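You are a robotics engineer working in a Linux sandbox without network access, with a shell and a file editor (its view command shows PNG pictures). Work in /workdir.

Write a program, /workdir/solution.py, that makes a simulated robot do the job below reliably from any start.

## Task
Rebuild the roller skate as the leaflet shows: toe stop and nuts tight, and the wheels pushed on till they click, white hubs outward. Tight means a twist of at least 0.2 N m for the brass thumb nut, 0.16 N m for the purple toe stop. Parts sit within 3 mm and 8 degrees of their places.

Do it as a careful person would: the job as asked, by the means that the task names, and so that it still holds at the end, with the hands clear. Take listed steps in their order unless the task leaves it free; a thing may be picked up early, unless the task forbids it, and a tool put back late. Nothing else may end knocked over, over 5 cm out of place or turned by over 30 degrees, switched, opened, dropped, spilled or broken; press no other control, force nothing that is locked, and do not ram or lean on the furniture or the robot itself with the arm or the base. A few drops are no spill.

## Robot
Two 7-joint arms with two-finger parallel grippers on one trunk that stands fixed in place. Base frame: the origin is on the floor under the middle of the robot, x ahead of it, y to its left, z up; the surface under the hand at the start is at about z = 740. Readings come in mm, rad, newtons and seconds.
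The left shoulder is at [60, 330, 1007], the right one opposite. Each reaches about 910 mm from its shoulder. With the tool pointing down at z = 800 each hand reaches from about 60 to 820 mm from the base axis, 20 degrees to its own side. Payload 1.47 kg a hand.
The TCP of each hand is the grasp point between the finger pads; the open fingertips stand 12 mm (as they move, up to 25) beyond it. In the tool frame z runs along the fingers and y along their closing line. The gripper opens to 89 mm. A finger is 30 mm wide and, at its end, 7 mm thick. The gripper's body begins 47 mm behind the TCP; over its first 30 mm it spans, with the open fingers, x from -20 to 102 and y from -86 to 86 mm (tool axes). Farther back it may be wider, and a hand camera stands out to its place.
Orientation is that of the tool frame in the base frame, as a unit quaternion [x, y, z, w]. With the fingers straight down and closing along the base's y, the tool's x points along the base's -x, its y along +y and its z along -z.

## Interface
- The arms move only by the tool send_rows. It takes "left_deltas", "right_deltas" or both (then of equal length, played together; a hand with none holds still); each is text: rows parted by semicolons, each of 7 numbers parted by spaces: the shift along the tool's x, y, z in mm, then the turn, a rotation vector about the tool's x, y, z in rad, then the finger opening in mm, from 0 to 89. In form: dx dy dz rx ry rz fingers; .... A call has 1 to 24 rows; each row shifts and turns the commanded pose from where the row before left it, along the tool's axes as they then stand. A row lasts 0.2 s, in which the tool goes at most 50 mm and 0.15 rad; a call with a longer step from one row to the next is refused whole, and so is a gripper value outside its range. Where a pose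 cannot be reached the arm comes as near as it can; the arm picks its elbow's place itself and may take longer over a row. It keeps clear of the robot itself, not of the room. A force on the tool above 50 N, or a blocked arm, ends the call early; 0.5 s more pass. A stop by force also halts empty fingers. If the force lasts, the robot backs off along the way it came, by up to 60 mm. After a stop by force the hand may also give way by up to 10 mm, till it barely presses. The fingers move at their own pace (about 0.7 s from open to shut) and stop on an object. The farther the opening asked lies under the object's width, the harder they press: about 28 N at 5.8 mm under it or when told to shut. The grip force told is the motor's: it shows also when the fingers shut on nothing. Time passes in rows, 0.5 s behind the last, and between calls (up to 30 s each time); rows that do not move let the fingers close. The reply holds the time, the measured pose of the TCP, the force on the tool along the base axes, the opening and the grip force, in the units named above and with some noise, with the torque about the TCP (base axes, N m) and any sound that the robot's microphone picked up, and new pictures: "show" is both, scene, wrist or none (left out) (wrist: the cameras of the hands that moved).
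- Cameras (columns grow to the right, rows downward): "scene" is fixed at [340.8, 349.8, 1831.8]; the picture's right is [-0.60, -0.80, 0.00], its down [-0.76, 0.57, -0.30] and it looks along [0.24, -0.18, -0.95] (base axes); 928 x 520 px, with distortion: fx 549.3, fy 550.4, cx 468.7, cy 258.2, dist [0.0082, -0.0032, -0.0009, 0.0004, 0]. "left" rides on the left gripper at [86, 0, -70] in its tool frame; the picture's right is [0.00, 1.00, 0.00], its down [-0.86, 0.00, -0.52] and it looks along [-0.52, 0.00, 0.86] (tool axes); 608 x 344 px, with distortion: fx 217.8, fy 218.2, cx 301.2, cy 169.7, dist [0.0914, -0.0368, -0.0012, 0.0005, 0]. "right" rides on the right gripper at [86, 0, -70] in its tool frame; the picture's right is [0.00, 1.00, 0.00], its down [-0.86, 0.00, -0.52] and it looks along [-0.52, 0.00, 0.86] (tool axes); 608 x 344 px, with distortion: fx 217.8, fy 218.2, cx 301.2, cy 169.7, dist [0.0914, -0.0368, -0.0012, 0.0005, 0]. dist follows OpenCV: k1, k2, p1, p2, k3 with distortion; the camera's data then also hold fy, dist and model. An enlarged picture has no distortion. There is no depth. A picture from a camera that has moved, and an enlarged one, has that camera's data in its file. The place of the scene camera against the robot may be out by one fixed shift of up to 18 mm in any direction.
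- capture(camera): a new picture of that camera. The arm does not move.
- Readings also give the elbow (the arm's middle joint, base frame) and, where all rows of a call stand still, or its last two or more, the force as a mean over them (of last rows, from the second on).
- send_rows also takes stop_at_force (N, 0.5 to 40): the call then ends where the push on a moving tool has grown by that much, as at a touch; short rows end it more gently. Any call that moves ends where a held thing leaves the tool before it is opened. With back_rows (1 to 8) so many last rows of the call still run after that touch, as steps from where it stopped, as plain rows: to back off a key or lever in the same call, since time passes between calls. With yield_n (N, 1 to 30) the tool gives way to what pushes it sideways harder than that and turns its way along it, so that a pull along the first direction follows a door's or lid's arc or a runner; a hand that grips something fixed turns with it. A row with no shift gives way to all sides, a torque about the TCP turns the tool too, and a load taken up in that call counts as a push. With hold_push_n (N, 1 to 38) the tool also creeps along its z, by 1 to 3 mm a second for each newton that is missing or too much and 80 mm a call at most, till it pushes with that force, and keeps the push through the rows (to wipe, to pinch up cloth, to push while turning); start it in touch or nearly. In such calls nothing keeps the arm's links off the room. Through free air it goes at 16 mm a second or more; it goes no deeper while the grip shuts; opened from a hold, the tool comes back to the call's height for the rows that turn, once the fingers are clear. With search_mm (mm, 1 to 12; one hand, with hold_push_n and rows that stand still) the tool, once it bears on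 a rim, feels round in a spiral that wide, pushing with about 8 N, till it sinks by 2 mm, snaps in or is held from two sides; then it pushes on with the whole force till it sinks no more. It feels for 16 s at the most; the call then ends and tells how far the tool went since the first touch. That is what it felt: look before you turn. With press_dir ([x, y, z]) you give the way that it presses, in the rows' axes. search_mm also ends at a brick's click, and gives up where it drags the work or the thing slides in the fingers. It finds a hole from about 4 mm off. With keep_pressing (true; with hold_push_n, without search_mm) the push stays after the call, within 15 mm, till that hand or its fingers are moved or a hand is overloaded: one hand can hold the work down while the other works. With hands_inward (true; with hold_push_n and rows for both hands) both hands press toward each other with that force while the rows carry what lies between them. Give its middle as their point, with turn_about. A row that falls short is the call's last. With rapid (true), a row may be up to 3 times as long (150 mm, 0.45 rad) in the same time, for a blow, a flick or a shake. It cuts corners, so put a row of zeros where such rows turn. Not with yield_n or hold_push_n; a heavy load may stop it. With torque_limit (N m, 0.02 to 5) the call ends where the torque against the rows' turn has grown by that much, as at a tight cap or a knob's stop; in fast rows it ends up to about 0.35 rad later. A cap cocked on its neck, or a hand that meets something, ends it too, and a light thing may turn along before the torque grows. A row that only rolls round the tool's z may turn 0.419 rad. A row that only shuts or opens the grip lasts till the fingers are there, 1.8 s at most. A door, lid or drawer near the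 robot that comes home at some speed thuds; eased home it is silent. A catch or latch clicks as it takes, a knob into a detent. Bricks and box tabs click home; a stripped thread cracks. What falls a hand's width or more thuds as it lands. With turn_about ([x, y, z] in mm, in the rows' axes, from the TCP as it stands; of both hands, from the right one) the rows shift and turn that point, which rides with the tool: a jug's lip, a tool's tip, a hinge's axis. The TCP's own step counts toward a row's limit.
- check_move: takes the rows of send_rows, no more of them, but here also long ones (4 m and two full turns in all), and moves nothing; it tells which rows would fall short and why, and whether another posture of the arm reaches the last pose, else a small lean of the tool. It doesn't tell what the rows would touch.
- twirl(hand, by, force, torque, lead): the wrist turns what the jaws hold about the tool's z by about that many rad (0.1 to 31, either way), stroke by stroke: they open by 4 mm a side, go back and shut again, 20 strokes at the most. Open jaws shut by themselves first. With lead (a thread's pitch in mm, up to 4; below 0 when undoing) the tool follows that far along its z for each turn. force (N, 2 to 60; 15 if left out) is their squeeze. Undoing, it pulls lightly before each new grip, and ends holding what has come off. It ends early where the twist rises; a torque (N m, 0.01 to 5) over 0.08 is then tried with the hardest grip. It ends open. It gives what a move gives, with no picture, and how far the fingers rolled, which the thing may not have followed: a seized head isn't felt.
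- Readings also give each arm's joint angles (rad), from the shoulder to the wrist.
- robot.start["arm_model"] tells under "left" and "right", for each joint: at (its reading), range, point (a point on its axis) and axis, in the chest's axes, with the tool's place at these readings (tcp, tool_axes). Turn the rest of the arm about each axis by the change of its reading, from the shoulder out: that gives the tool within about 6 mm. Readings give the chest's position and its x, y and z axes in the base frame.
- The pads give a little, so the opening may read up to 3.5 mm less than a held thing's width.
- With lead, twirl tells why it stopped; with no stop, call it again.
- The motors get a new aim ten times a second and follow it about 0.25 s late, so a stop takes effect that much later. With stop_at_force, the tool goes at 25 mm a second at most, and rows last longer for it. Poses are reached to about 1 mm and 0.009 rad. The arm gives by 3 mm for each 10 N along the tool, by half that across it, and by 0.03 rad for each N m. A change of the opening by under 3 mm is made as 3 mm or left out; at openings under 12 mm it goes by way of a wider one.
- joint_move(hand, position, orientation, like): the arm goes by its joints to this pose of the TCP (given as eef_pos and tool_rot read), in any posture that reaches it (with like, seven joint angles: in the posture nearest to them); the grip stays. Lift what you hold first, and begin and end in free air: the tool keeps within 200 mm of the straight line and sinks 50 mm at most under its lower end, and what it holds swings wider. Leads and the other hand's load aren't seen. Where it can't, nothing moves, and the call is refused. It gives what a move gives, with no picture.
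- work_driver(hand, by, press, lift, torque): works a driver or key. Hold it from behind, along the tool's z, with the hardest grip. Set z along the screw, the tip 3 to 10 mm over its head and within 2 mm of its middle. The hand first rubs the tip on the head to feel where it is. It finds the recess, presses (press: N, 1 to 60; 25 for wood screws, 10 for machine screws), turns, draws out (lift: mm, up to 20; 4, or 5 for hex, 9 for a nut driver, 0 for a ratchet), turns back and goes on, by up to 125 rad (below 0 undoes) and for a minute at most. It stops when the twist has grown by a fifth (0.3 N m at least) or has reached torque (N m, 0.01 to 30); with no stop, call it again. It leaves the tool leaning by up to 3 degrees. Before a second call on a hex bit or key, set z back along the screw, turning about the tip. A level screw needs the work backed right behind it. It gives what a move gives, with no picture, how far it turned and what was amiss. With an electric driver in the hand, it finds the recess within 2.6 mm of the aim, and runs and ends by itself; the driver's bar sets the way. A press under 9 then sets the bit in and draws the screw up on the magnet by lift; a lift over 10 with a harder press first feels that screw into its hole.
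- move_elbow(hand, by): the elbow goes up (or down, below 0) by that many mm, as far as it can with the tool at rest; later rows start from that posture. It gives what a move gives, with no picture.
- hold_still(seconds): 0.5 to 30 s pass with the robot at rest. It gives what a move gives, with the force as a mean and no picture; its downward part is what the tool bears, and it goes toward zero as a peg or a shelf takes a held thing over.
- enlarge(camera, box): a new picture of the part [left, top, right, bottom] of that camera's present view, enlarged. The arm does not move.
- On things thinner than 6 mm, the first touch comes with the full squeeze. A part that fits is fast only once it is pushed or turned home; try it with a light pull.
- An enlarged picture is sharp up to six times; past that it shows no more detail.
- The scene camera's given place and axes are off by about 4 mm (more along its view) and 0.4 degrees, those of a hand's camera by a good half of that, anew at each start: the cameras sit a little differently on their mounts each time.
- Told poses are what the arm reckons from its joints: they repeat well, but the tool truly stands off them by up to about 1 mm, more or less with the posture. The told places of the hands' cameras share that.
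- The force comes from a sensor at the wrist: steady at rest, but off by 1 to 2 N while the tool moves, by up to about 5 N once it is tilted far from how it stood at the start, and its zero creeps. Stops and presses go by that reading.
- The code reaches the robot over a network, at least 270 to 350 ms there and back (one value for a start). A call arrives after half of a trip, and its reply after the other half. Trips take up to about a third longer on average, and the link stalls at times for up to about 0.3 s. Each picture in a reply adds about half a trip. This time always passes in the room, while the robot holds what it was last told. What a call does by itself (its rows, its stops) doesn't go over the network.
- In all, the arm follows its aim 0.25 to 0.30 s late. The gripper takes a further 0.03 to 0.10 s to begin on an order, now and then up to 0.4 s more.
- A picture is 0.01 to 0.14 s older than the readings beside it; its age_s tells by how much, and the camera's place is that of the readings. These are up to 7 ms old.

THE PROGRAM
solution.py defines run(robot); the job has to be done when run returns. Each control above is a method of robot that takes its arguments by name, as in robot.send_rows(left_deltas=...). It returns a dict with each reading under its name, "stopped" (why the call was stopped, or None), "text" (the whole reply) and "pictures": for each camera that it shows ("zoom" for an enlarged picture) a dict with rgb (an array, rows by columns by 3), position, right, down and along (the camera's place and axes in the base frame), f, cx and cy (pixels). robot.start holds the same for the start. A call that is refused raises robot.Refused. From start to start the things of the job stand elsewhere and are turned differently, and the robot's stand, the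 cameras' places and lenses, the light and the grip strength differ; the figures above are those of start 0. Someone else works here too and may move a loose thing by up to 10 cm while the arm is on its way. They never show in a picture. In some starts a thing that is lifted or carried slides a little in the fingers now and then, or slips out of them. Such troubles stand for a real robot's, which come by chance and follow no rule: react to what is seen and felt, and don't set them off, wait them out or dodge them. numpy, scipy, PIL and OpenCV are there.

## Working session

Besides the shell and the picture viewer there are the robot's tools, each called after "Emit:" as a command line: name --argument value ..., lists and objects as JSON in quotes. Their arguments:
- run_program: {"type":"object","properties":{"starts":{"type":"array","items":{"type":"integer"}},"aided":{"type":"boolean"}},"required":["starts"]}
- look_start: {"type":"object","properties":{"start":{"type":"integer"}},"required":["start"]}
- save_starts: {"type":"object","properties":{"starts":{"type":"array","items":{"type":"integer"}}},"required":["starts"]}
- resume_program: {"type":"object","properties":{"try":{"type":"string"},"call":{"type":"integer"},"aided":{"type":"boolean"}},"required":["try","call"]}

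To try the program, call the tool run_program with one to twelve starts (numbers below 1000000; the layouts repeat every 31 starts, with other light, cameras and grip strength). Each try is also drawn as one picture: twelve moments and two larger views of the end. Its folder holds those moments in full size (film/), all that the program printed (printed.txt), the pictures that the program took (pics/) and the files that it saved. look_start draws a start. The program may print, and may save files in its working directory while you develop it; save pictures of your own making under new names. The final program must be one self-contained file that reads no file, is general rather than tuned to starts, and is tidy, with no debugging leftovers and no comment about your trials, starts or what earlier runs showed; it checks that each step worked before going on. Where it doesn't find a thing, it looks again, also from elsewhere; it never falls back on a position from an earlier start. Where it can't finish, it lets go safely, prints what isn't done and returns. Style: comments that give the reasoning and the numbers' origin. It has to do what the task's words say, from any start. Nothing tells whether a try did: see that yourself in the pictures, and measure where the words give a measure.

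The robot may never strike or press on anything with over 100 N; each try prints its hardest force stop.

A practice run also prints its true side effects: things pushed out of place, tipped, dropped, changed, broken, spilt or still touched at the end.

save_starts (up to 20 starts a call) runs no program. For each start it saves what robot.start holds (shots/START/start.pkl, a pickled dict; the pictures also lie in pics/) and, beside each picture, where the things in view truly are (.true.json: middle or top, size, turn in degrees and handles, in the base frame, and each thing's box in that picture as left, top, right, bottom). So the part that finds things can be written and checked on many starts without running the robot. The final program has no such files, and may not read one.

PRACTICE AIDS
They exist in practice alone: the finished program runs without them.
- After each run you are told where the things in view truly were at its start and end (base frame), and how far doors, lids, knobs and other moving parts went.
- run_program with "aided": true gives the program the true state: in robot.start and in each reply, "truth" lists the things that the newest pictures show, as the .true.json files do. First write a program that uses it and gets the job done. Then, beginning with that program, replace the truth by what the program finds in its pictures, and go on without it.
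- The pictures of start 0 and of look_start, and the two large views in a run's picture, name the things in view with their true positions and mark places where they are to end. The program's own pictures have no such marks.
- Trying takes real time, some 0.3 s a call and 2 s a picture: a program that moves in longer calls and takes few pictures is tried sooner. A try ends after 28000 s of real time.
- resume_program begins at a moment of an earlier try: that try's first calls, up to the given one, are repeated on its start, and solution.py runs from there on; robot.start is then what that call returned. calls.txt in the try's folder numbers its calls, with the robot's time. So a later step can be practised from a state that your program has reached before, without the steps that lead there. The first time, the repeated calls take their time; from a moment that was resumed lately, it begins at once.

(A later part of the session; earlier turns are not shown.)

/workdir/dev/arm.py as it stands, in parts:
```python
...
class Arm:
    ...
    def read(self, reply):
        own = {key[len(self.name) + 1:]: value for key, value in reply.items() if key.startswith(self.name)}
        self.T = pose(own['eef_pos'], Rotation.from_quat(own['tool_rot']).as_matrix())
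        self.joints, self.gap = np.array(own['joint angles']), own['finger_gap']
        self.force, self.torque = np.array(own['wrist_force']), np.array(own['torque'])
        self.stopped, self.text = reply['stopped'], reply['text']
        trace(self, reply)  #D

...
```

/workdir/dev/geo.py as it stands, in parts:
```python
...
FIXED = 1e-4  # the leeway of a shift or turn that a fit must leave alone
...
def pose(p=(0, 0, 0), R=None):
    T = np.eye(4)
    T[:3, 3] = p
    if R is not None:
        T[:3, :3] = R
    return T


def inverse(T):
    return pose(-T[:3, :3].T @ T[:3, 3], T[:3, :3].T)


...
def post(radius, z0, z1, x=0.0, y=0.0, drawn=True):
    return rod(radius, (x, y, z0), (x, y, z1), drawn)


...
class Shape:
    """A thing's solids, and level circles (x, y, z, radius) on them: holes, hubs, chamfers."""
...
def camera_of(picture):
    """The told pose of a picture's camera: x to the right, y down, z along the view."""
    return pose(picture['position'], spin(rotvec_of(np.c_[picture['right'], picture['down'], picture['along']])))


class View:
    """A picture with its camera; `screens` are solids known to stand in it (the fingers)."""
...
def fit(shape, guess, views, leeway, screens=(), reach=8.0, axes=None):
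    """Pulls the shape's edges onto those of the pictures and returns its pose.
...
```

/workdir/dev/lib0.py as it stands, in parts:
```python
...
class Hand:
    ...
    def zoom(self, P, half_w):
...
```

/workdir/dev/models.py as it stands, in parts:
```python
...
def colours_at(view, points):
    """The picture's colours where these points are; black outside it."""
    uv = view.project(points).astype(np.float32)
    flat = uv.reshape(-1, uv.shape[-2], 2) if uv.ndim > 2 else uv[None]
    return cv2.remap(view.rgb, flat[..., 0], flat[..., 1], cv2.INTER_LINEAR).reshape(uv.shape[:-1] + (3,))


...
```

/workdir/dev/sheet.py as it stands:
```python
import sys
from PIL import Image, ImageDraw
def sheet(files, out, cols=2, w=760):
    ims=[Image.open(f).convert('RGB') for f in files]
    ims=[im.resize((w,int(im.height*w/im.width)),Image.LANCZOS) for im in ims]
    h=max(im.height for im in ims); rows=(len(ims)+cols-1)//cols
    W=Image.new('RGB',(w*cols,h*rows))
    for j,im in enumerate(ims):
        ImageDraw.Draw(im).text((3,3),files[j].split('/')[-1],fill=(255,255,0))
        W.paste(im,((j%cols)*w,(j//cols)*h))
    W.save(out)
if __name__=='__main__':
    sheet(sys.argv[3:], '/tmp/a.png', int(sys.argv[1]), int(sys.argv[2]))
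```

```bash
cd /workdir; grep -v '^[0-9.]* [lr] \(move<slide_on\|swing\|move<rise\|move<leave\|fingers<leave\)' runs/014_start0/printed.txt | cut -c1-220; python3 dev/sheet.py 4 470 runs/014_start0/f0*.jpg
```

```text
309.2 l restore p[648.1 141.3 987.2] F[0.  0.  0.4] M[ 0.01  0.01 -0.01] g24.8 q-0.1 0.4 0.5 1.6 -0.1 1.0 -1.3
311.2 r restore p[ 471.6 -411.8 1110.5] F[-0.3 -0.4  0.2] M[0.06 0.02 0.  ] g35.2 q-0.2 -0.6 -0.0 2.3 -0.0 0.9 0.0
CHECKPOINT 192
== rear blue cushion: left cost 1.25 from [686.  451.  755.5] z [ 0.64  0.02 -0.77] -> [ 0.64  0.   -0.77] arc 0
318.4 l move<take<fill p[680.8 450.6 800. ] F[0.3 0.1 0.4] M[-0.02  0.08 -0.02] g44.0 q-0.6 0.6 0.5 2.1 0.5 -0.3 -0.8
  pick blue cushion 0.87 [686.23 450.32 756.45] off [ 0.23 -0.68  0.95] [-0. -0.  0.]
320.8 l move<take<fill p[681.  450.1 781.5] F[0.2 0.  0.7] M[-0.01  0.1  -0.02] g44.0 q-0.6 0.7 0.5 2.1 0.5 -0.3 -0.8
322.4 l fingers<take<fill p[680.9 450.  781.6] F[-0.2  0.   0.7] M[-0.02  0.04 -0.02] g24.0 q-0.6 0.7 0.5 2.1 0.5 -0.3 -0.8
327.3 l move<carry<fill p[ 734.5  108.9 1003.3] F[ 0.  -0.1  0.7] M[ 0.    0.09 -0.01] g24.0 q0.5 0.4 -0.1 1.7 -0.4 0.4 0.7
  held 0.83 [ 0.41 -0.1  -0.57] [-0.   -0.05  0.  ] slid 0.84 [ 0.39 -0.09 -0.85] [ 0.11 -0.57  0.  ]
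  host 0.78 [-0.66 -0.07  1.13] pin 0.77 [-0.   -0.06  0.  ]
  over [ 0.09  0.07 -0.59]
  entered [ 0.4   0.35 21.21] [ 0.2 -0.1  0.4]
  down [ 0.39 -0.21 -1.89] [0.3 0.1 1.5]
  height -1.8876347310252584
  seated 0.86 [ 0.3  -0.72  0.31] [-0.14 -0.43 -0.  ]
CHECKPOINT 208
== front blue cushion: right cost 0.97 from [ 753.  -150.   755.5] z [ 0.63  0.12 -0.77] -> [ 0.63  0.11 -0.77] arc 0
349.8 r move<take<fill p[ 748.1 -151.3  800.1] F[-0.1 -1.   0.2] M[0.11 0.05 0.03] g44.0 q0.3 0.8 -0.1 1.8 -0.1 -0.1 0.2
  pick blue cushion 0.86 [ 753.22 -149.88  755.95] off [0.22 0.12 0.45] [ 0. -0.  0.]
352.2 r move<take<fill p[ 748.1 -151.   781.7] F[-0.4 -0.9  0.2] M[0.09 0.01 0.02] g44.0 q0.3 0.8 -0.1 1.8 -0.1 -0.1 0.2
353.8 r fingers<take<fill p[ 748.3 -151.   782. ] F[-0.2 -0.8  2.1] M[0.09 0.01 0.02] g23.6 q0.3 0.8 -0.1 1.8 -0.1 -0.1 0.2
359.0 r move<carry<fill p[ 651.8  105.  1004.3] F[-0.2 -1.   0.2] M[0.11 0.04 0.04] g23.6 q0.8 0.5 -0.2 1.5 -0.4 0.6 0.8
  held 0.79 [ 0.36 -0.2  -1.32] [-0.02 -0.03  0.  ] slid 0.8 [ 0.32 -0.21 -1.68] [-0.23 -0.85 -0.  ]
  host 0.74 [-0.85  0.22 -0.36] pin 0.55 [-0.08 -0.01  0.  ]
  over [ 0.41 -0.42 -0.46]
  entered [ 0.22 -0.28 21.84] [-0.45 -0.83  0.1 ]
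  down [ 0.61  0.05 -1.25] [-0.21 -1.18  1.6 ]
  height -1.2463353073727177
  seated 0.83 [-0.15  0.53  1.23] [-0.56  0.81  0.  ]
CHECKPOINT 225
== upper rear steel washer: left cost 1.44 from [689.89 341.07 760.5 ] z [ 0.54  0.34 -0.77] -> [ 0.6  -0.22 -0.77] arc 0
384.5 l move<take<fill p[685.6 338.5 802.3] F[0.2 0.3 0.1] M[-0.05  0.03 -0.02] g46.0 q0.3 0.6 -0.4 2.0 -1.3 0.2 1.8
  pick steel washer 0.79 [690.52 340.61 761.84] off [ 0.63 -0.46  1.34] [ 0. -0.  0.]
387.0 l move<take<fill p[686.1 337.7 784.3] F[0.1 0.1 0.3] M[-0.03  0.03 -0.02] g46.0 q0.3 0.6 -0.4 1.9 -1.3 0.2 1.9
388.5 l fingers<take<fill p[686.1 337.5 784.2] F[0.2 0.  0.3] M[-0.01  0.04 -0.01] g26.8 q0.3 0.6 -0.4 1.9 -1.3 0.2 1.9
393.1 l move<carry<fill p[735.9 117.9 998.4] F[0.1 0.1 0.2] M[ 0.    0.06 -0.02] g26.8 q0.0 0.4 0.3 1.7 -0.2 0.3 0.1
  held 0.79 [ 0.51 -0.22  0.9 ] [-0.   -0.02 -0.  ] slid 0.8 [ 0.52 -0.23  0.98] [-0.16 -0.59 -0.  ]
  host 0.82 [-0.7  -0.21  0.78] pin 0.8 [-0.   -0.09  0.01]
  over [ 0.22  0.12 -0.19]
  entered [ 0.42  0.2  10.51] [0.21 0.29 0.5 ]
  down [ 0.77  0.7  -0.16] [0.17 0.39 3.  ]
  height -0.16396314252403954
  seated 0.67 [ 0.63 -0.28  0.55] [-0.29 -0.42 -0.  ]
CHECKPOINT 242
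== upper front steel washer: right cost 1.59 from [752.03 -40.   760.5 ] z [ 0.43  0.25 -0.87] -> [ 0.43  0.25 -0.87] arc 0
415.2 r move<take<fill p[750.8 -41.  802. ] F[ 0.1 -1.1  0. ] M[0.15 0.06 0.03] g46.4 q0.3 0.9 0.1 1.5 0.1 0.3 -0.2
  pick steel washer 0.7 [752.45 -39.7  760.74] off [0.42 0.3  0.24] [-0.  0.  0.]
417.6 r move<take<fill p[751.  -40.  784.7] F[ 0.1 -1.  -0.1] M[0.14 0.05 0.03] g46.4 q0.3 0.9 0.1 1.4 0.1 0.3 -0.2
418.9 r fingers<take<fill p[750.8 -40.  784.6] F[ 0.1 -0.9  0. ] M[0.14 0.04 0.03] g26.8 q0.3 0.9 0.1 1.4 0.1 0.3 -0.2
423.1 r move<carry<fill p[659.6 100.2 998.3] F[ 0.  -1.1 -0.2] M[0.15 0.03 0.03] g26.8 q0.6 0.6 0.0 1.4 -0.1 0.7 0.2
  held 0.63 [ 0.06  0.56 -0.12] [-0.01  0.1  -0.  ] slid 0.67 [-0.11  0.57 -0.46] [-0.02  2.6   0.01]
  host 0.82 [-0.51  0.82  0.9 ] pin 0.76 [ 0.01 -0.03  0.01]
  over [-0.12 -0.25 -0.12]
  entered [ 0.2  -0.11 10.48] [-0.64 -0.9  -0.2 ]
  down [ 0.12 -0.35 -1.12] [-0.34 -1.19  2.  ]
  height -1.1211443591096497
  seated 0.68 [-0.02  0.49 -0.67] [-0.54  0.51 -0.  ]
CHECKPOINT 259
== rear brass thumb nut: left cost 4.12 from [682.   563.93 755.5 ] z [ 0.6   0.24 -0.77] -> [ 0.41  0.49 -0.77] arc 130
445.3 l move<take<fill p[677.  561.7 800.1] F[0.1 0.1 0.5] M[-0.03  0.07 -0.01] g45.6 q-0.3 0.6 -0.1 2.0 -0.1 -0.2 0.2
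  pick brass thumb nut 0.55 [682.38 563.3  754.41] off [ 0.37 -0.63 -1.09] [-0.  0. -0.]
447.7 l move<take<fill p[678.  561.1 781.6] F[0.3 0.  0.5] M[-0.03  0.08  0.  ] g45.6 q-0.3 0.7 -0.1 2.0 -0.1 -0.3 0.2
449.3 l fingers<take<fill p[677.8 560.9 780.9] F[ 0.5 -0.2  0.5] M[-0.02  0.08  0.01] g25.6 q-0.3 0.7 -0.1 2.0 -0.1 -0.3 0.2
454.4 l move<carry<fill p[ 744.2   89.3 1002.1] F[ 0.3 -0.3  0.1] M[0.01 0.08 0.04] g25.6 q0.6 0.9 -0.1 0.8 -0.6 1.4 1.5
  held 0.58 [-0.37 -0.26 -3.14] [-0.03  0.02 -0.  ] slid 0.59 [-0.36 -0.33 -3.88] [-1.54  0.38  0.01]
  host 0.81 [-0.65  0.15  0.79] pin 0.88 [-0.   -0.15  0.  ]
  over [-0.14 -0.81 -0.02]
  step 11.0 [ 0.58 -0.56 10.38] [ 0.26 -0.31 -0.1 ]
  step 10.0 [ 0.76 -0.34 11.27] [-0.02 -0.28 -0.1 ]
  step 9.0 [ 0.93 -0.52  9.48] [ 0.05 -0.22  0.1 ]
  step 8.0 [ 0.7  -0.72  8.48] [ 0.11 -0.43  0.1 ]
  step 7.0 [-0.32 -0.27  7.29] [-0.09 -0.21  0.  ]
  step 6.0 [0.71 0.01 5.87] [-0.91  1.85 -0.  ]
  step 5.0 [0.53 0.15 5.48] [ 0.09  1.13 -0.2 ]
  step 4.0 [0.71 0.33 5.08] [-0.23  2.43 -1.11]
  step 3.0 [0.68 0.28 5.07] [-0.61  1.19  1.1 ]
  step 2.0 [0.62 0.33 5.09] [-0.07  0.73  3.2 ]
  step 1.0 [0.62 0.33 5.09] [-0.19  0.88  4.3 ]
  height 5.088421567994228
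476.2 l move<screw<fill p[759.1 114.2 988.2] F[-2.2  0.5  5.6] M[0.04 0.03 0.04] g25.6 q-0.4 1.0 1.1 1.0 -0.2 1.1 -1.1
  stroke 0 [-0.23 -0.48  4.42] aim-T [-0.16  0.27 -5.  ] twist 0.04936683055852339
478.0 l fingers<screw<fill p[759.1 114.2 988.2] F[-0.3 -0.1  0.4] M[ 0.05 -0.03  0.02] g36.8 q-0.4 1.0 1.1 1.0 -0.2 1.1 -1.1
482.0 l move<screw<fill p[756.9 105.4 983.8] F[ 0.  -0.1  0.4] M[-0.01  0.03  0.  ] g36.8 q0.6 0.9 -0.2 0.8 -0.6 1.3 1.5
483.3 l fingers<screw<fill p[756.8 105.8 984.1] F[-1.2  0.4  0.4] M[ 0.03  0.02 -0.01] g26.8 q0.6 0.9 -0.2 0.8 -0.6 1.3 1.5
488.1 l move<screw<fill p[758.8 115.  984. ] F[-0.3  0.3  0.3] M[0.06 0.03 0.  ] g26.8 q-0.4 1.0 1.0 1.0 -0.2 1.1 -1.1
  stroke 1 [0.26 0.47 0.17] aim-T [ 0.16 -0.42 -0.4 ] twist 0.0011857371069362189
489.4 l fingers<screw<fill p[759.  114.6 982.9] F[-0.2 -0.2  0.4] M[ 0.06 -0.01  0.01] g36.8 q-0.4 1.0 1.0 1.0 -0.2 1.1 -1.1
492.6 l move<screw<fill p[757.2 104.9 983.4] F[-0.1 -0.1  0.4] M[-0.01  0.01 -0.01] g36.8 q0.6 0.9 -0.2 0.8 -0.5 1.3 1.5
493.9 l fingers<screw<fill p[756.7 105.8 983.5] F[-2.5  0.9  0.6] M[0.05 0.07 0.03] g26.4 q0.6 0.9 -0.2 0.8 -0.5 1.3 1.5
498.5 l move<screw<fill p[758.9 115.1 983.2] F[0.7 1.1 1.3] M[0.09 0.07 0.02] g26.0 q-0.4 1.0 1.0 1.0 -0.2 1.1 -1.1
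  stroke 2 [ 0.27  0.32 -0.6 ] aim-T [ 0.05 -0.6  -0.28] twist 0.014857653499236734
499.9 l fingers<screw<fill p[758.6 113.9 983.2] F[-0.3 -0.2  0.4] M[ 0.05 -0.02  0.02] g36.8 q-0.4 1.0 1.0 1.0 -0.2 1.1 -1.1
503.0 l move<screw<fill p[756.9 105.2 982.8] F[-0.1 -0.2  0.2] M[ 0.02 -0.01 -0.01] g36.8 q0.6 0.9 -0.2 0.8 -0.5 1.3 1.5
504.6 l fingers<screw<fill p[756.7 105.3 983.1] F[-0.4 -0.1  0.4] M[0.04 0.06 0.03] g26.8 q0.6 0.9 -0.2 0.8 -0.5 1.3 1.5
509.1 l move<screw<fill p[758.9 114.8 982.9] F[0.6 1.  1.9] M[ 0.09 -0.01  0.  ] g26.8 q-0.4 1.0 1.0 1.0 -0.2 1.1 -1.2
  stroke 3 [ 0.17  0.15 -0.91] aim-T [ 0.11 -0.26 -0.58] twist -0.004298697844609112
510.4 l fingers<screw<fill p[759.1 114.1 981.9] F[ 0.1 -0.2  0.5] M[ 0.07  0.02 -0.01] g36.8 q-0.4 1.0 1.0 1.0 -0.2 1.1 -1.2
513.6 l move<screw<fill p[757.6 105.9 982.6] F[0.2 0.  0.4] M[-0.03  0.05  0.01] g36.8 q0.6 0.9 -0.3 0.8 -0.5 1.3 1.5
514.9 l fingers<screw<fill p[756.6 105.8 982.2] F[-2.3  1.   0.7] M[0.03 0.04 0.01] g26.8 q0.6 0.9 -0.3 0.8 -0.5 1.3 1.5
519.6 l move<screw<fill p[759.  114.6 981.8] F[1.1 1.2 0.6] M[ 0.13  0.08 -0.03] g26.8 q-0.4 1.0 1.0 1.0 -0.2 1.1 -1.2
  stroke 4 [-0.04 -0.07 -2.  ] aim-T [-0.04 -0.09 -0.16] twist -0.036754336694616745
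521.0 l fingers<screw<fill p[758.8 114.7 981. ] F[-0.1 -0.1  0.6] M[ 0.06  0.   -0.01] g36.8 q-0.4 1.0 1.0 1.0 -0.2 1.1 -1.2
524.2 l move<screw<fill p[757.2 105.8 981.6] F[ 0.  -0.2  0.2] M[0.01 0.01 0.  ] g36.8 q0.6 0.9 -0.3 0.8 -0.5 1.3 1.5
525.6 l fingers<screw<fill p[756.9 106.1 981.7] F[-1.5  1.3  0.6] M[0.01 0.07 0.  ] g25.6 q0.6 0.9 -0.3 0.8 -0.5 1.3 1.5
530.1 l move<screw<fill p[759.1 114.5 981.6] F[0.7 0.8 2. ] M[ 0.07  0.01 -0.01] g25.6 q-0.4 1.0 1.0 1.0 -0.1 1.1 -1.2
  stroke 5 [-0.   -0.14 -2.21] aim-T [-0.11  0.09 -0.56] twist -0.014189742070000112
531.5 l fingers<screw<fill p[759.1 114.4 980.3] F[ 0.  -0.1  0.6] M[0.06 0.01 0.  ] g36.8 q-0.4 1.0 1.0 1.0 -0.1 1.1 -1.2
534.7 l move<screw<fill p[757.2 105.4 981. ] F[-0.1 -0.2  0.3] M[-0.01  0.02 -0.01] g36.8 q0.6 0.9 -0.3 0.8 -0.5 1.3 1.4
536.2 l fingers<screw<fill p[756.9 105.9 980.9] F[-1.7  1.   0.5] M[0.05 0.07 0.02] g26.8 q0.6 0.9 -0.3 0.8 -0.5 1.3 1.4
540.8 l move<screw<fill p[758.9 114.6 980.6] F[-0.2  0.8  1.1] M[0.11 0.   0.  ] g26.8 q-0.4 1.0 1.0 1.0 -0.1 1.1 -1.2
  stroke 6 [ 0.01  0.05 -3.22] aim-T [ 0.08 -0.04 -0.23] twist -1.4717456902099024e-05
542.2 l fingers<screw<fill p[758.8 114.6 980.1] F[-0.1 -0.6  0.4] M[0.1  0.01 0.01] g36.8 q-0.4 1.0 1.0 1.0 -0.1 1.1 -1.2
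545.3 l move<screw<fill p[757.  105.7 980.5] F[-0.3 -0.3  0.3] M[ 0.01 -0.02 -0.01] g36.8 q0.7 0.9 -0.3 0.9 -0.5 1.3 1.4
546.7 l fingers<screw<fill p[756.9 105.9 980.4] F[-1.1  0.4  0.2] M[ 0.    0.01 -0.02] g26.4 q0.7 0.9 -0.3 0.9 -0.5 1.3 1.4
551.2 l move<screw<fill p[758.8 114.9 980.2] F[1.  1.2 0.9] M[0.07 0.09 0.01] g26.0 q-0.4 1.0 1.0 1.0 -0.1 1.1 -1.2
  stroke 7 [ 0.09  0.23 -3.6 ] aim-T [ 0.15 -0.32 -0.43] twist 0.0031951104846163056
552.6 l fingers<screw<fill p[758.6 114.3 979.1] F[-0.4 -0.3  0.4] M[ 0.07 -0.03  0.03] g36.8 q-0.4 1.0 1.0 1.0 -0.1 1.1 -1.2
555.8 l move<screw<fill p[757.1 105.4 980.3] F[-0.2 -0.1  0.4] M[-0.02  0.01 -0.02] g36.8 q0.7 0.9 -0.3 0.9 -0.4 1.3 1.4
557.1 l fingers<screw<fill p[757.  106.1 979.9] F[-1.3  0.6  0.7] M[0.01 0.08 0.  ] g26.8 q0.7 0.9 -0.3 0.9 -0.4 1.3 1.4
561.8 l move<screw<fill p[759.1 114.3 979.5] F[0.7 0.6 1.8] M[ 0.1  -0.06  0.01] g26.8 q-0.3 1.0 0.9 1.0 -0.1 1.1 -1.2
  stroke 8 [-0.16 -0.35 -4.3 ] aim-T [-0.11  0.25 -0.41] twist 0.006158660883841966
563.2 l fingers<screw<fill p[759.  114.3 978.5] F[-0.2 -0.2  0.5] M[ 0.06 -0.01  0.01] g36.8 q-0.3 1.0 0.9 1.0 -0.1 1.1 -1.2
566.4 l move<screw<fill p[757.  105.5 979.5] F[ 0.1 -0.2  0.2] M[0.01 0.03 0.  ] g36.8 q0.7 0.9 -0.4 0.9 -0.4 1.2 1.4
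567.7 l fingers<screw<fill p[756.8 105.7 979.2] F[-0.8  0.1  0.5] M[0.   0.05 0.  ] g26.8 q0.7 0.9 -0.4 0.9 -0.4 1.2 1.4
572.2 l move<screw<fill p[758.9 114.8 978.9] F[1.  1.5 0.6] M[ 0.09  0.01 -0.01] g26.8 q-0.3 1.0 0.9 1.0 -0.1 1.1 -1.2
  stroke 9 [ 0.15  0.26 -4.93] aim-T [ 0.05 -0.25 -0.41] twist -0.016957493946146783
573.6 l fingers<screw<fill p[759.  114.5 978.1] F[-0.3 -0.3  0. ] M[ 0.03 -0.03  0.02] g36.4 q-0.3 1.0 0.9 1.0 -0.1 1.1 -1.2
576.8 l move<screw<fill p[757.  105.4 978.8] F[-0.1 -0.3 -0.1] M[0.05 0.   0.  ] g36.4 q0.7 0.9 -0.4 0.9 -0.4 1.2 1.4
578.1 l fingers<screw<fill p[757.  106.2 978.8] F[-1.7  1.2  0.4] M[0.04 0.04 0.  ] g26.0 q0.7 0.9 -0.4 0.9 -0.4 1.2 1.4
582.8 l move<screw<fill p[758.9 114.4 978.5] F[0.6 0.7 2.6] M[ 0.08 -0.02  0.  ] g26.0 q-0.3 1.0 0.9 1.0 -0.1 1.1 -1.2
  stroke 10 [-0.27 -0.08 -5.3 ] aim-T [ 0.07  0.12 -0.55] twist -0.0036860934138459923
584.1 l fingers<screw<fill p[759.1 114.4 977.2] F[-0.2 -0.2  0.6] M[ 0.09 -0.01  0.01] g36.8 q-0.3 1.0 0.9 1.0 -0.1 1.1 -1.2
587.3 l move<screw<fill p[757.4 105.4 978.2] F[-0.1 -0.4  0.2] M[0.03 0.01 0.  ] g36.8 q0.7 0.9 -0.4 0.9 -0.4 1.2 1.4
588.9 l fingers<screw<fill p[756.9 106.1 977.9] F[-1.7  0.6  0.4] M[ 0.04  0.03 -0.02] g26.8 q0.7 0.9 -0.4 0.9 -0.4 1.2 1.4
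593.5 l move<screw<fill p[759.1 114.4 977.5] F[0.  0.6 0.1] M[0.   0.   0.02] g26.8 q-0.3 1.0 0.9 1.0 -0.1 1.1 -1.2
  stroke 11 [ 0.07 -0.22 -6.33] aim-T [-0.16  0.14 -0.29] twist 0.01937479113847378
594.8 l fingers<screw<fill p[759.1 114.4 977.6] F[-0.2 -0.2  0.4] M[0.06 0.   0.  ] g36.8 q-0.3 1.0 0.9 1.0 -0.1 1.1 -1.2
598.0 l move<screw<fill p[757.3 105.3 976.8] F[ 0.1 -0.2  0.3] M[-0.01  0.03  0.01] g36.8 q0.7 0.9 -0.4 0.9 -0.4 1.2 1.4
599.6 l fingers<screw<fill p[756.8 105.8 976.7] F[-2.1  0.8  0.3] M[0.06 0.07 0.  ] g26.4 q0.7 0.9 -0.4 0.9 -0.4 1.2 1.4
604.2 l move<screw<fill p[758.8 114.8 976.5] F[-0.2  0.4  0.7] M[0.08 0.01 0.  ] g25.6 q-0.3 1.0 0.9 1.0 -0.1 1.1 -1.2
  stroke 12 [ 0.15  0.26 -7.33] aim-T [ 0.12 -0.25  0.11] twist 0.0004820884507820581
605.6 l fingers<screw<fill p[758.9 114.8 976.6] F[-0.2 -0.4  0.6] M[0.09 0.   0.02] g36.8 q-0.3 1.0 0.9 1.0 -0.1 1.1 -1.2
608.8 l move<screw<fill p[757.6 105.1 977.1] F[-0.2 -0.6  0.4] M[0.03 0.   0.  ] g36.8 q0.7 0.9 -0.4 0.9 -0.3 1.2 1.4
610.4 l fingers<screw<fill p[756.9 106.  977.1] F[-2.6  1.   0.6] M[0.04 0.04 0.  ] g26.8 q0.7 0.9 -0.4 0.9 -0.3 1.2 1.4
615.0 l move<screw<fill p[759.1 114.5 976.6] F[-0.2  0.6  2.7] M[ 0.11 -0.05 -0.01] g26.4 q-0.3 1.0 0.9 1.0 -0.1 1.1 -1.2
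  stroke 13 [ 0.05 -0.18 -7.22] aim-T [-0.13  0.07 -0.59] twist -0.009666314503059988
616.4 l fingers<screw<fill p[758.9 114.1 975.9] F[-0.4 -0.3  1.2] M[ 0.13 -0.02  0.03] g36.4 q-0.3 1.0 0.9 1.0 -0.1 1.1 -1.2
619.5 l move<screw<fill p[757.  105.5 976. ] F[-0.1 -0.1  0.6] M[-0.02  0.03 -0.01] g36.4 q0.7 0.9 -0.5 0.9 -0.3 1.2 1.4
621.0 l fingers<screw<fill p[756.5 105.8 976.1] F[-2.6  1.   0.8] M[-0.01  0.03 -0.03] g26.8 q0.7 0.9 -0.5 0.9 -0.3 1.2 1.4
625.6 l move<screw<fill p[758.7 114.8 975.4] F[-0.9  0.7  0.4] M[ 0.1   0.01 -0.03] g26.8 q-0.3 1.0 0.9 1.0 -0.0 1.1 -1.2
  stroke 14 [ 0.07  0.44 -8.44] aim-T [ 0.28 -0.24 -0.07] twist -0.026424385725349192
627.1 l fingers<screw<fill p[758.6 115.  975.8] F[ 0.1 -0.3  1.1] M[ 0.13  0.01 -0.01] g36.8 q-0.3 1.0 0.9 1.1 -0.0 1.1 -1.2
630.2 l move<screw<fill p[757.6 104.9 975.2] F[-0.1 -0.4  0.7] M[0.   0.04 0.01] g36.8 q0.7 0.9 -0.5 0.9 -0.3 1.2 1.4
631.8 l fingers<screw<fill p[757.1 106.2 975.4] F[-2.6  1.1  1.2] M[0.06 0.03 0.01] g25.6 q0.7 0.9 -0.5 0.9 -0.3 1.2 1.4
636.4 l move<screw<fill p[759.1 113.9 976.1] F[1.4 0.3 1.6] M[ 0.04  0.07 -0.01] g25.6 q-0.3 1.0 0.9 1.0 -0.0 1.1 -1.2
  stroke 15 [-0.4  -0.63 -7.7 ] aim-T [-0.16  0.67 -1.37] twist -0.01618486494002675
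637.9 l fingers<screw<fill p[758.5 113.6 975.1] F[-1.8 -0.8  1.5] M[ 0.   -0.01 -0.01] g36.8 q-0.3 1.0 0.9 1.0 -0.0 1.1 -1.2
641.1 l move<screw<fill p[757.2 105.6 974.3] F[-0.3 -0.3  0.2] M[ 0.03 -0.03 -0.02] g36.8 q0.7 0.9 -0.5 0.9 -0.3 1.2 1.4
642.5 l fingers<screw<fill p[756.8 106.  974.3] F[-2.2  1.4  0.4] M[0.   0.06 0.  ] g26.8 q0.7 0.9 -0.5 0.9 -0.3 1.2 1.4
646.5 l move<screw<fill p[757.9 112.  974.5] F[ 6.8 -2.6  0.4] M[-0.11 -0.09 -0.03] g26.8 q-0.3 0.7 0.7 1.5 0.1 0.5 -0.8 stopped in row 16 (left hand): the torque grew by the amount asked; the commanded pose is now the m
  stroke 16 [-0.16 -2.16 -9.24] aim-T [0. 0. 0.] twist -0.03977316978790485
648.1 l screw<fill p[758.  112.  974.5] F[ 4.8 -1.3  0.4] M[ 0.   -0.17  0.02] g26.8 q-0.3 0.7 0.7 1.5 0.1 0.5 -0.8
  final twist 0.011771154596783915
  seated 0.58 [-0.36 -0.75  0.28] [ 0.21  0.33 -0.  ]
CHECKPOINT 350
```

View /tmp/a.png

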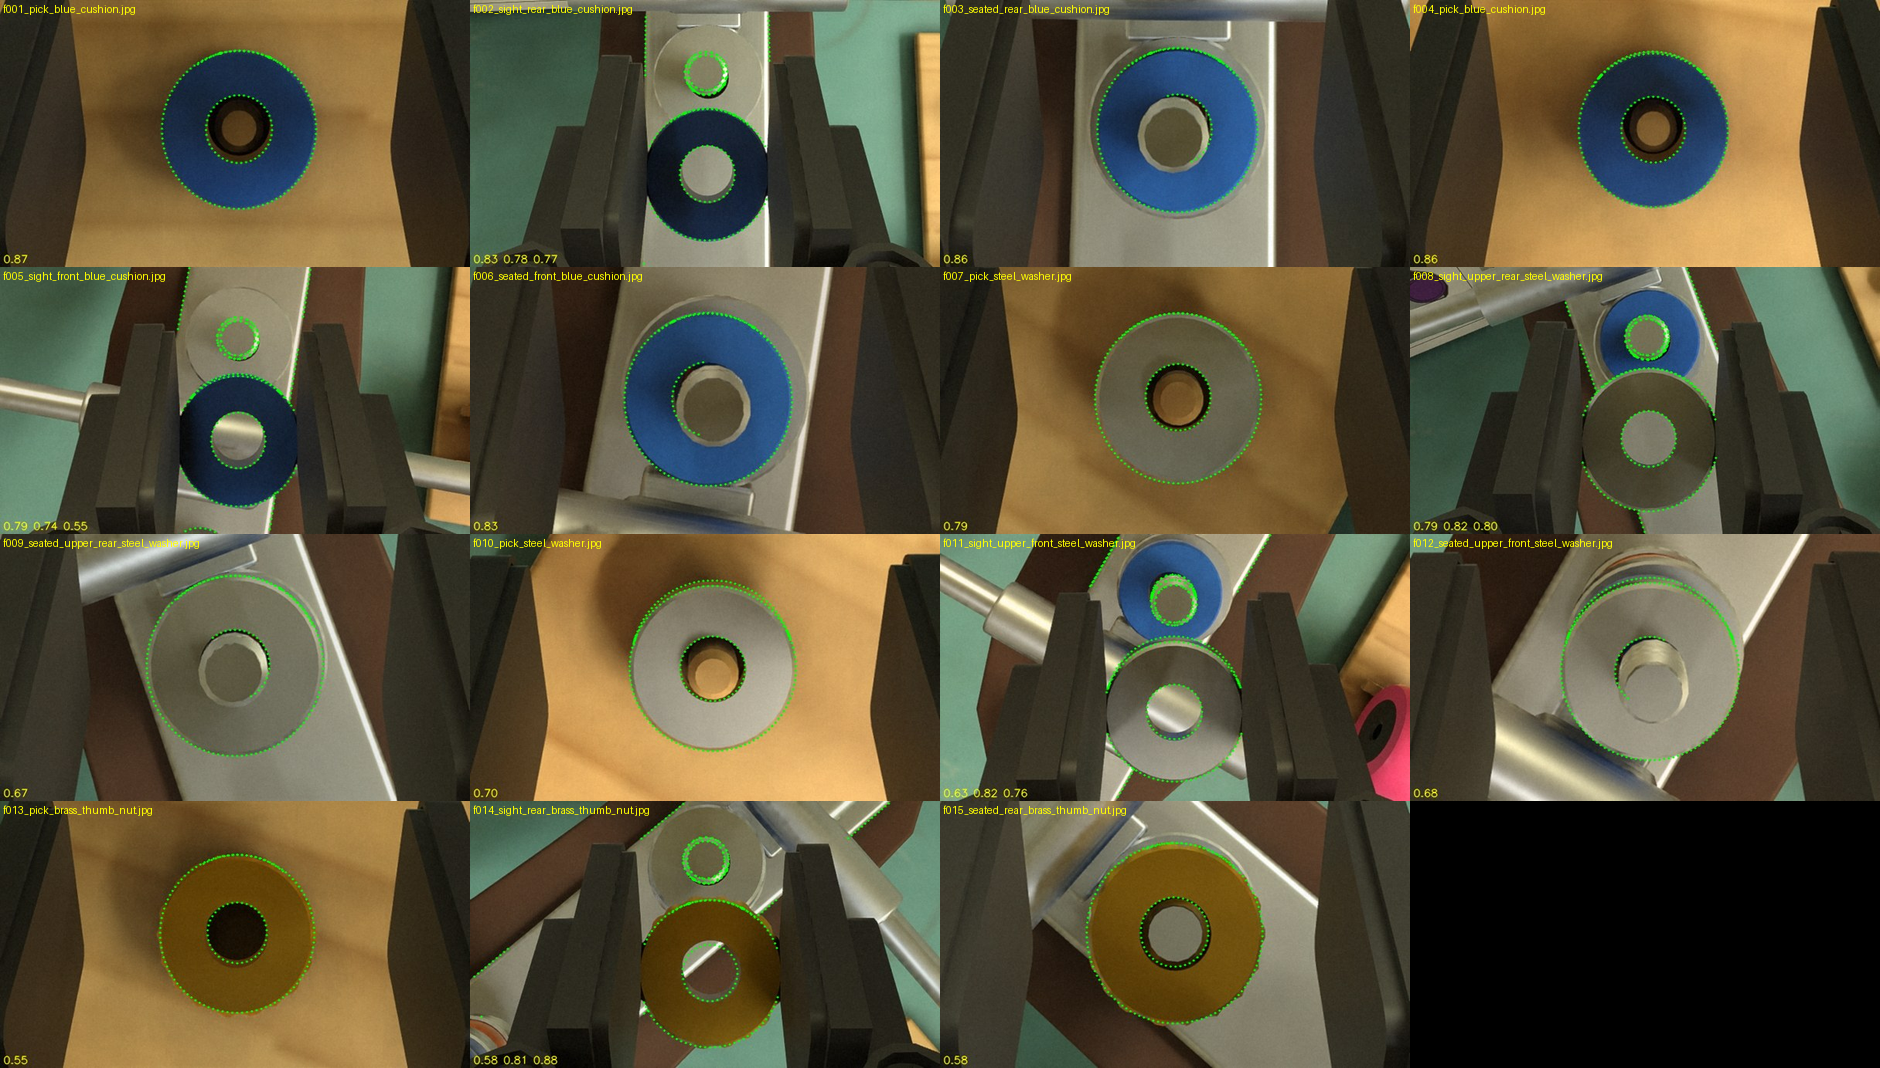

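```bash
cd /workdir; ls runs/014_start0/pics | tail -8; cat > /tmp/n.py <<'E'
import json,glob,sys
exec(''.join(open(f'/workdir/dev/{n}.py').read() for n in 'geo models'.split()))
np.set_printoptions(precision=2,suppress=True,linewidth=200)
fs=sorted(glob.glob('runs/014_start0/pics/*zoom.png'),key=lambda f:int(f.split('/')[-1].split('_')[0]))[-3:]
ims=[cv2.resize(cv2.imread(f)[:,140:470],None,fx=1.9,fy=1.9,interpolation=cv2.INTER_CUBIC) for f in fs]
im=np.hstack(ims); cv2.imwrite('/tmp/a.png',np.clip(im.astype(float)*1.5,0,255).astype(np.uint8)); print(fs)
E
python3 /tmp/n.py; grep -h -o '"name": "brass thumb nut"[^}]*' shots/0/pics/000_scene.true.json | head -1;  grep -h -o '"name": "steel washer"[^}]*' shots/0/pics/000_scene.true.json | head -1; python3 -c "
import json
for t in json.load(open('shots/0/pics/000_scene.true.json'))['things']: print(t)"
```

```text
305_zoom.json
305_zoom.png
310_zoom.json
310_zoom.png
315_zoom.json
315_zoom.png
403_zoom.json
403_zoom.png
['runs/014_start0/pics/310_zoom.png', 'runs/014_start0/pics/315_zoom.png', 'runs/014_start0/pics/403_zoom.png']
"name": "brass thumb nut", "centre": [682.0, 564.0, 755.0], "size": [27.0, 26.0, 11.0], "yaw": -88.0, "tilt": 0, "foot_top_z": [750.0, 761.0], "box": [264, 343, 279, 357]
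"name": "steel washer", "centre": [690.0, 341.0, 760.0], "size": [27.0, 26.0, 5.0], "yaw": -88.0, "tilt": 0, "foot_top_z": [758.0, 763.0], "box": [358, 274, 372, 287]
{'name': 'steel washer', 'centre': [690.0, 341.0, 760.0], 'size': [27.0, 26.0, 5.0], 'yaw': -88.0, 'tilt': 0, 'foot_top_z': [758.0, 763.0], 'box': [358, 274, 372, 287]}
{'name': 'orange cushion', 'centre': [688.0, 396.0, 756.0], 'size': [25.0, 24.0, 12.0], 'yaw': -88.0, 'tilt': 0, 'foot_top_z': [750.0, 762.0], 'box': [336, 291, 350, 304]}
{'name': 'blue cushion', 'centre': [686.0, 451.0, 755.0], 'size': [25.0, 24.0, 11.0], 'yaw': -88.0, 'tilt': 0, 'foot_top_z': [750.0, 761.0], 'box': [313, 308, 327, 321]}
{'name': 'steel washer', 'centre': [684.0, 506.0, 760.0], 'size': [27.0, 26.0, 5.0], 'yaw': -88.0, 'tilt': 0, 'foot_top_z': [758.0, 763.0], 'box': [289, 324, 304, 338]}
{'name': 'skate truck', 'centre': [580.0, 515.0, 773.0], 'size': [56.0, 72.0, 47.0], 'yaw': 2.0, 'tilt': 0, 'foot_top_z': [750.0, 797.0], 'box': [295, 356, 332, 390]}
{'name': 'steel washer', 'centre': [753.0, -40.0, 760.0], 'size': [27.0, 26.0, 5.0], 'yaw': -90.0, 'tilt': 0, 'foot_top_z': [758.0, 763.0], 'box': [490, 150, 503, 162]}
{'name': 'orange cushion', 'centre': [753.0, -95.0, 756.0], 'size': [25.0, 24.0, 12.0], 'yaw': -90.0, 'tilt': 0, 'foot_top_z': [750.0, 762.0], 'box': [510, 137, 522, 149]}
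{'name': 'blue cushion', 'centre': [753.0, -150.0, 755.0], 'size': [25.0, 24.0, 11.0], 'yaw': -90.0, 'tilt': 0, 'foot_top_z': [750.0, 761.0], 'box': [529, 124, 542, 136]}
{'name': 'steel washer', 'centre': [754.0, -205.0, 760.0], 'size': [27.0, 26.0, 5.0], 'yaw': -90.0, 'tilt': 0, 'foot_top_z': [758.0, 763.0], 'box': [549, 110, 561, 122]}
{'name': 'skate truck', 'centre': [650.0, -219.0, 773.0], 'size': [56.0, 72.0, 47.0], 'yaw': 0.0, 'tilt': 0, 'foot_top_z': [750.0, 797.0], 'box': [575, 124, 605, 153]}
{'name': 'pink wheel', 'centre': [585.0, 334.0, 780.0], 'size': [54.0, 54.0, 30.0], 'yaw': -65.0, 'tilt': 90, 'foot_top_z': [753.0, 807.0]}
{'name': 'pink wheel', 'centre': [583.0, 402.0, 780.0], 'size': [54.0, 54.0, 30.0], 'yaw': -65.0, 'tilt': 90, 'foot_top_z': [753.0, 807.0], 'box': [354, 324, 381, 355]}
{'name': 'brass thumb nut', 'centre': [682.0, 564.0, 755.0], 'size': [27.0, 26.0, 11.0], 'yaw': -88.0, 'tilt': 0, 'foot_top_z': [750.0, 761.0], 'box': [264, 343, 279, 357]}
{'name': 'pink wheel', 'centre': [648.0, -38.0, 780.0], 'size': [54.0, 54.0, 30.0], 'yaw': -112.0, 'tilt': 90, 'foot_top_z': [753.0, 807.0], 'box': [513, 175, 540, 203]}
{'name': 'pink wheel', 'centre': [648.0, -106.0, 780.0], 'size': [54.0, 54.0, 30.0], 'yaw': -112.0, 'tilt': 90, 'foot_top_z': [753.0, 807.0], 'box': [538, 157, 565, 185]}
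{'name': 'brass thumb nut', 'centre': [754.0, -263.0, 755.0], 'size': [27.0, 26.0, 11.0], 'yaw': -90.0, 'tilt': 0, 'foot_top_z': [750.0, 761.0], 'box': [568, 97, 581, 110]}
```

View /tmp/a.png

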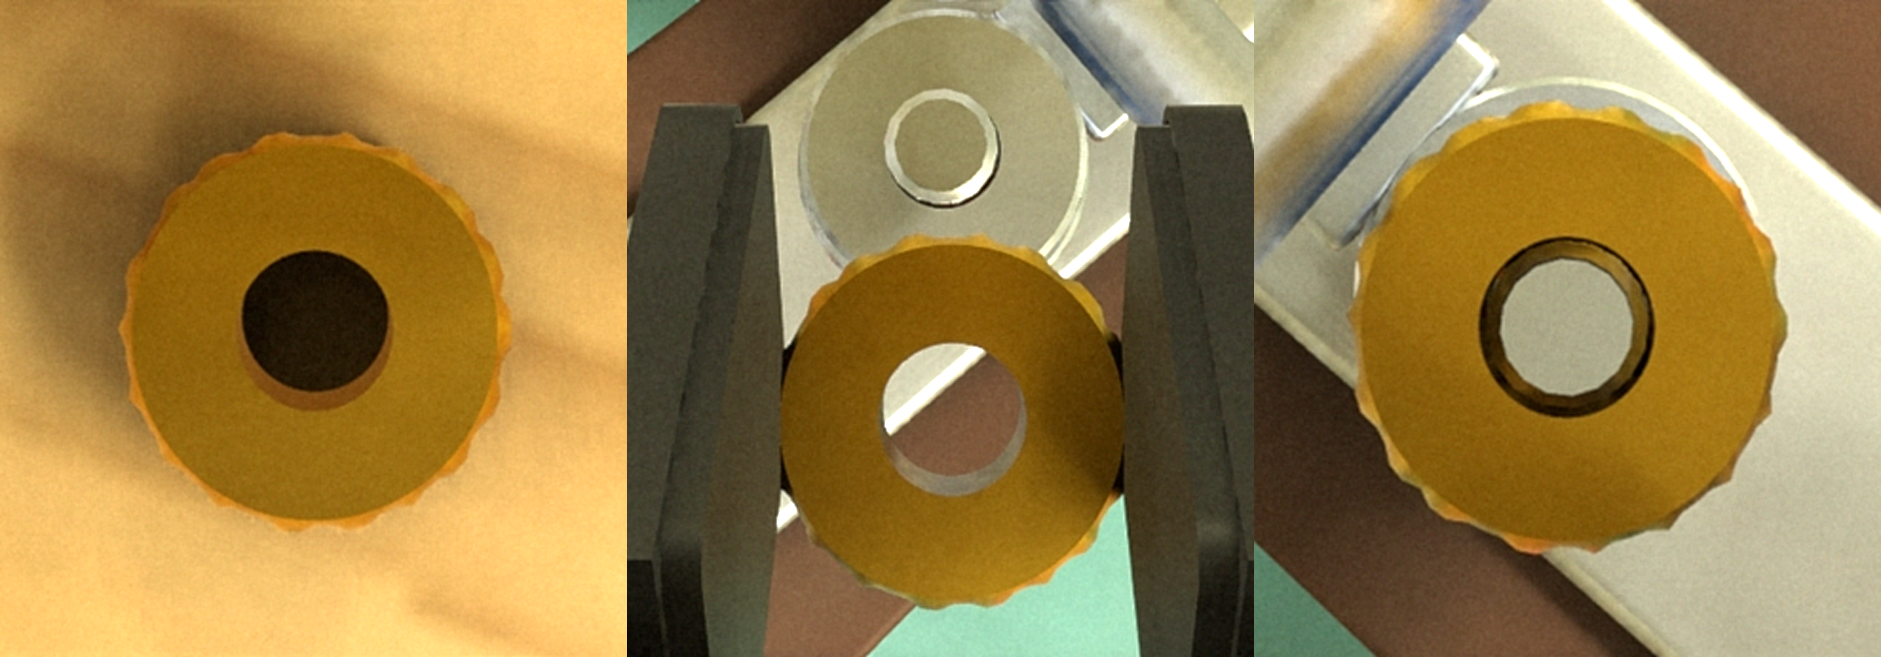

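```bash
cd /workdir; cat > /tmp/n.py <<'E'
import json,glob,sys,pickle
exec(''.join(open(f'/workdir/dev/{n}.py').read() for n in 'geo models'.split()))
np.set_printoptions(precision=2,suppress=True,linewidth=200)
ck=pickle.load(open('runs/014_start0/ck259.pkl','rb')); mount=ck['arms'][0][1]
st=pickle.load(open('shots/0/start.pkl','rb')); T0=pose(st['left_eef_pos'],Rotation.from_quat(st['left_tool_rot']).as_matrix()); told=inverse(T0)@camera_of(st['pictures']['left'])
def load(n):
    j=json.load(open(f'runs/014_start0/pics/{n}_zoom.json')); j['rgb']=cv2.imread(f'runs/014_start0/pics/{n}_zoom.png')[...,::-1].copy()
    return View(j,camera_of(j)@inverse(told)@mount)
for n,c in ((310,(682.4,563.3,761.6)),(403,(760.4,109,961))):
    v=load(n); c=np.array(c)
    a=np.linspace(0,2*np.pi,180,endpoint=False); rs=np.arange(3,14.5,0.05)
    sh=Shape([post(12.3,-0.01,0)],[(0,0,0,5.2)])
    T=fit(sh,pose(c),[v],(2,2,FIXED,FIXED,FIXED,FIXED),reach=4); print(T[:3,3])
    P=T[:3,3]+rs[:,None,None]*np.c_[np.cos(a),np.sin(a),0*a]
    col=colours_at(v,P).astype(float); g=np.linalg.norm(np.gradient(np.log(col+30),axis=0),axis=2).mean(1)
    print([(round(rs[i],2),round(g[i],3)) for i in range(2,len(rs)-2) if g[i]==g[i-2:i+3].max() and g[i]>0.015])
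E
python3 /tmp/n.py
```

```text
[681.95 563.31 761.6 ]
[(np.float64(3.25), np.float64(0.026)), (np.float64(3.4), np.float64(0.027)), (np.float64(3.95), np.float64(0.06)), (np.float64(5.4), np.float64(0.128)), (np.float64(6.1), np.float64(0.017)), (np.float64(6.4), np.float64(0.016)), (np.float64(6.8), np.float64(0.016)), (np.float64(7.1), np.float64(0.016)), (np.float64(7.25), np.float64(0.016)), (np.float64(7.55), np.float64(0.015)), (np.float64(7.8), np.float64(0.016)), (np.float64(8.05), np.float64(0.017)), (np.float64(8.45), np.float64(0.016)), (np.float64(8.75), np.float64(0.018)), (np.float64(9.15), np.float64(0.017)), (np.float64(9.55), np.float64(0.016)), (np.float64(9.85), np.float64(0.016)), (np.float64(10.05), np.float64(0.017)), (np.float64(10.25), np.float64(0.018)), (np.float64(10.7), np.float64(0.016)), (np.float64(10.9), np.float64(0.015)), (np.float64(11.1), np.float64(0.016)), (np.float64(11.45), np.float64(0.018)), (np.float64(11.65), np.float64(0.017)), (np.float64(12.3), np.float64(0.058)), (np.float64(12.8), np.float64(0.041)), (np.float64(13.25), np.float64(0.038))]
[760.32 109.08 961.  ]
[(np.float64(4.0), np.float64(0.26)), (np.float64(5.25), np.float64(0.268)), (np.float64(5.85), np.float64(0.016)), (np.float64(6.05), np.float64(0.016)), (np.float64(6.2), np.float64(0.016)), (np.float64(6.45), np.float64(0.016)), (np.float64(6.7), np.float64(0.016)), (np.float64(6.85), np.float64(0.016)), (np.float64(7.1), np.float64(0.017)), (np.float64(7.4), np.float64(0.017)), (np.float64(7.75), np.float64(0.017)), (np.float64(8.1), np.float64(0.017)), (np.float64(8.5), np.float64(0.018)), (np.float64(8.95), np.float64(0.017)), (np.float64(9.2), np.float64(0.017)), (np.float64(9.4), np.float64(0.017)), (np.float64(9.65), np.float64(0.017)), (np.float64(9.85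), np.float64(0.018)), (np.float64(10.15), np.float64(0.017)), (np.float64(10.5), np.float64(0.016)), (np.float64(10.85), np.float64(0.018)), (np.float64(11.05), np.float64(0.018)), (np.float64(11.3), np.float64(0.017)), (np.float64(11.5), np.float64(0.017)), (np.float64(12.35), np.float64(0.078)), (np.float64(12.85), np.float64(0.097)), (np.float64(13.25), np.float64(0.08)), (np.float64(13.8), np.float64(0.022)), (np.float64(13.95), np.float64(0.022)), (np.float64(14.3), np.float64(0.026))]
```

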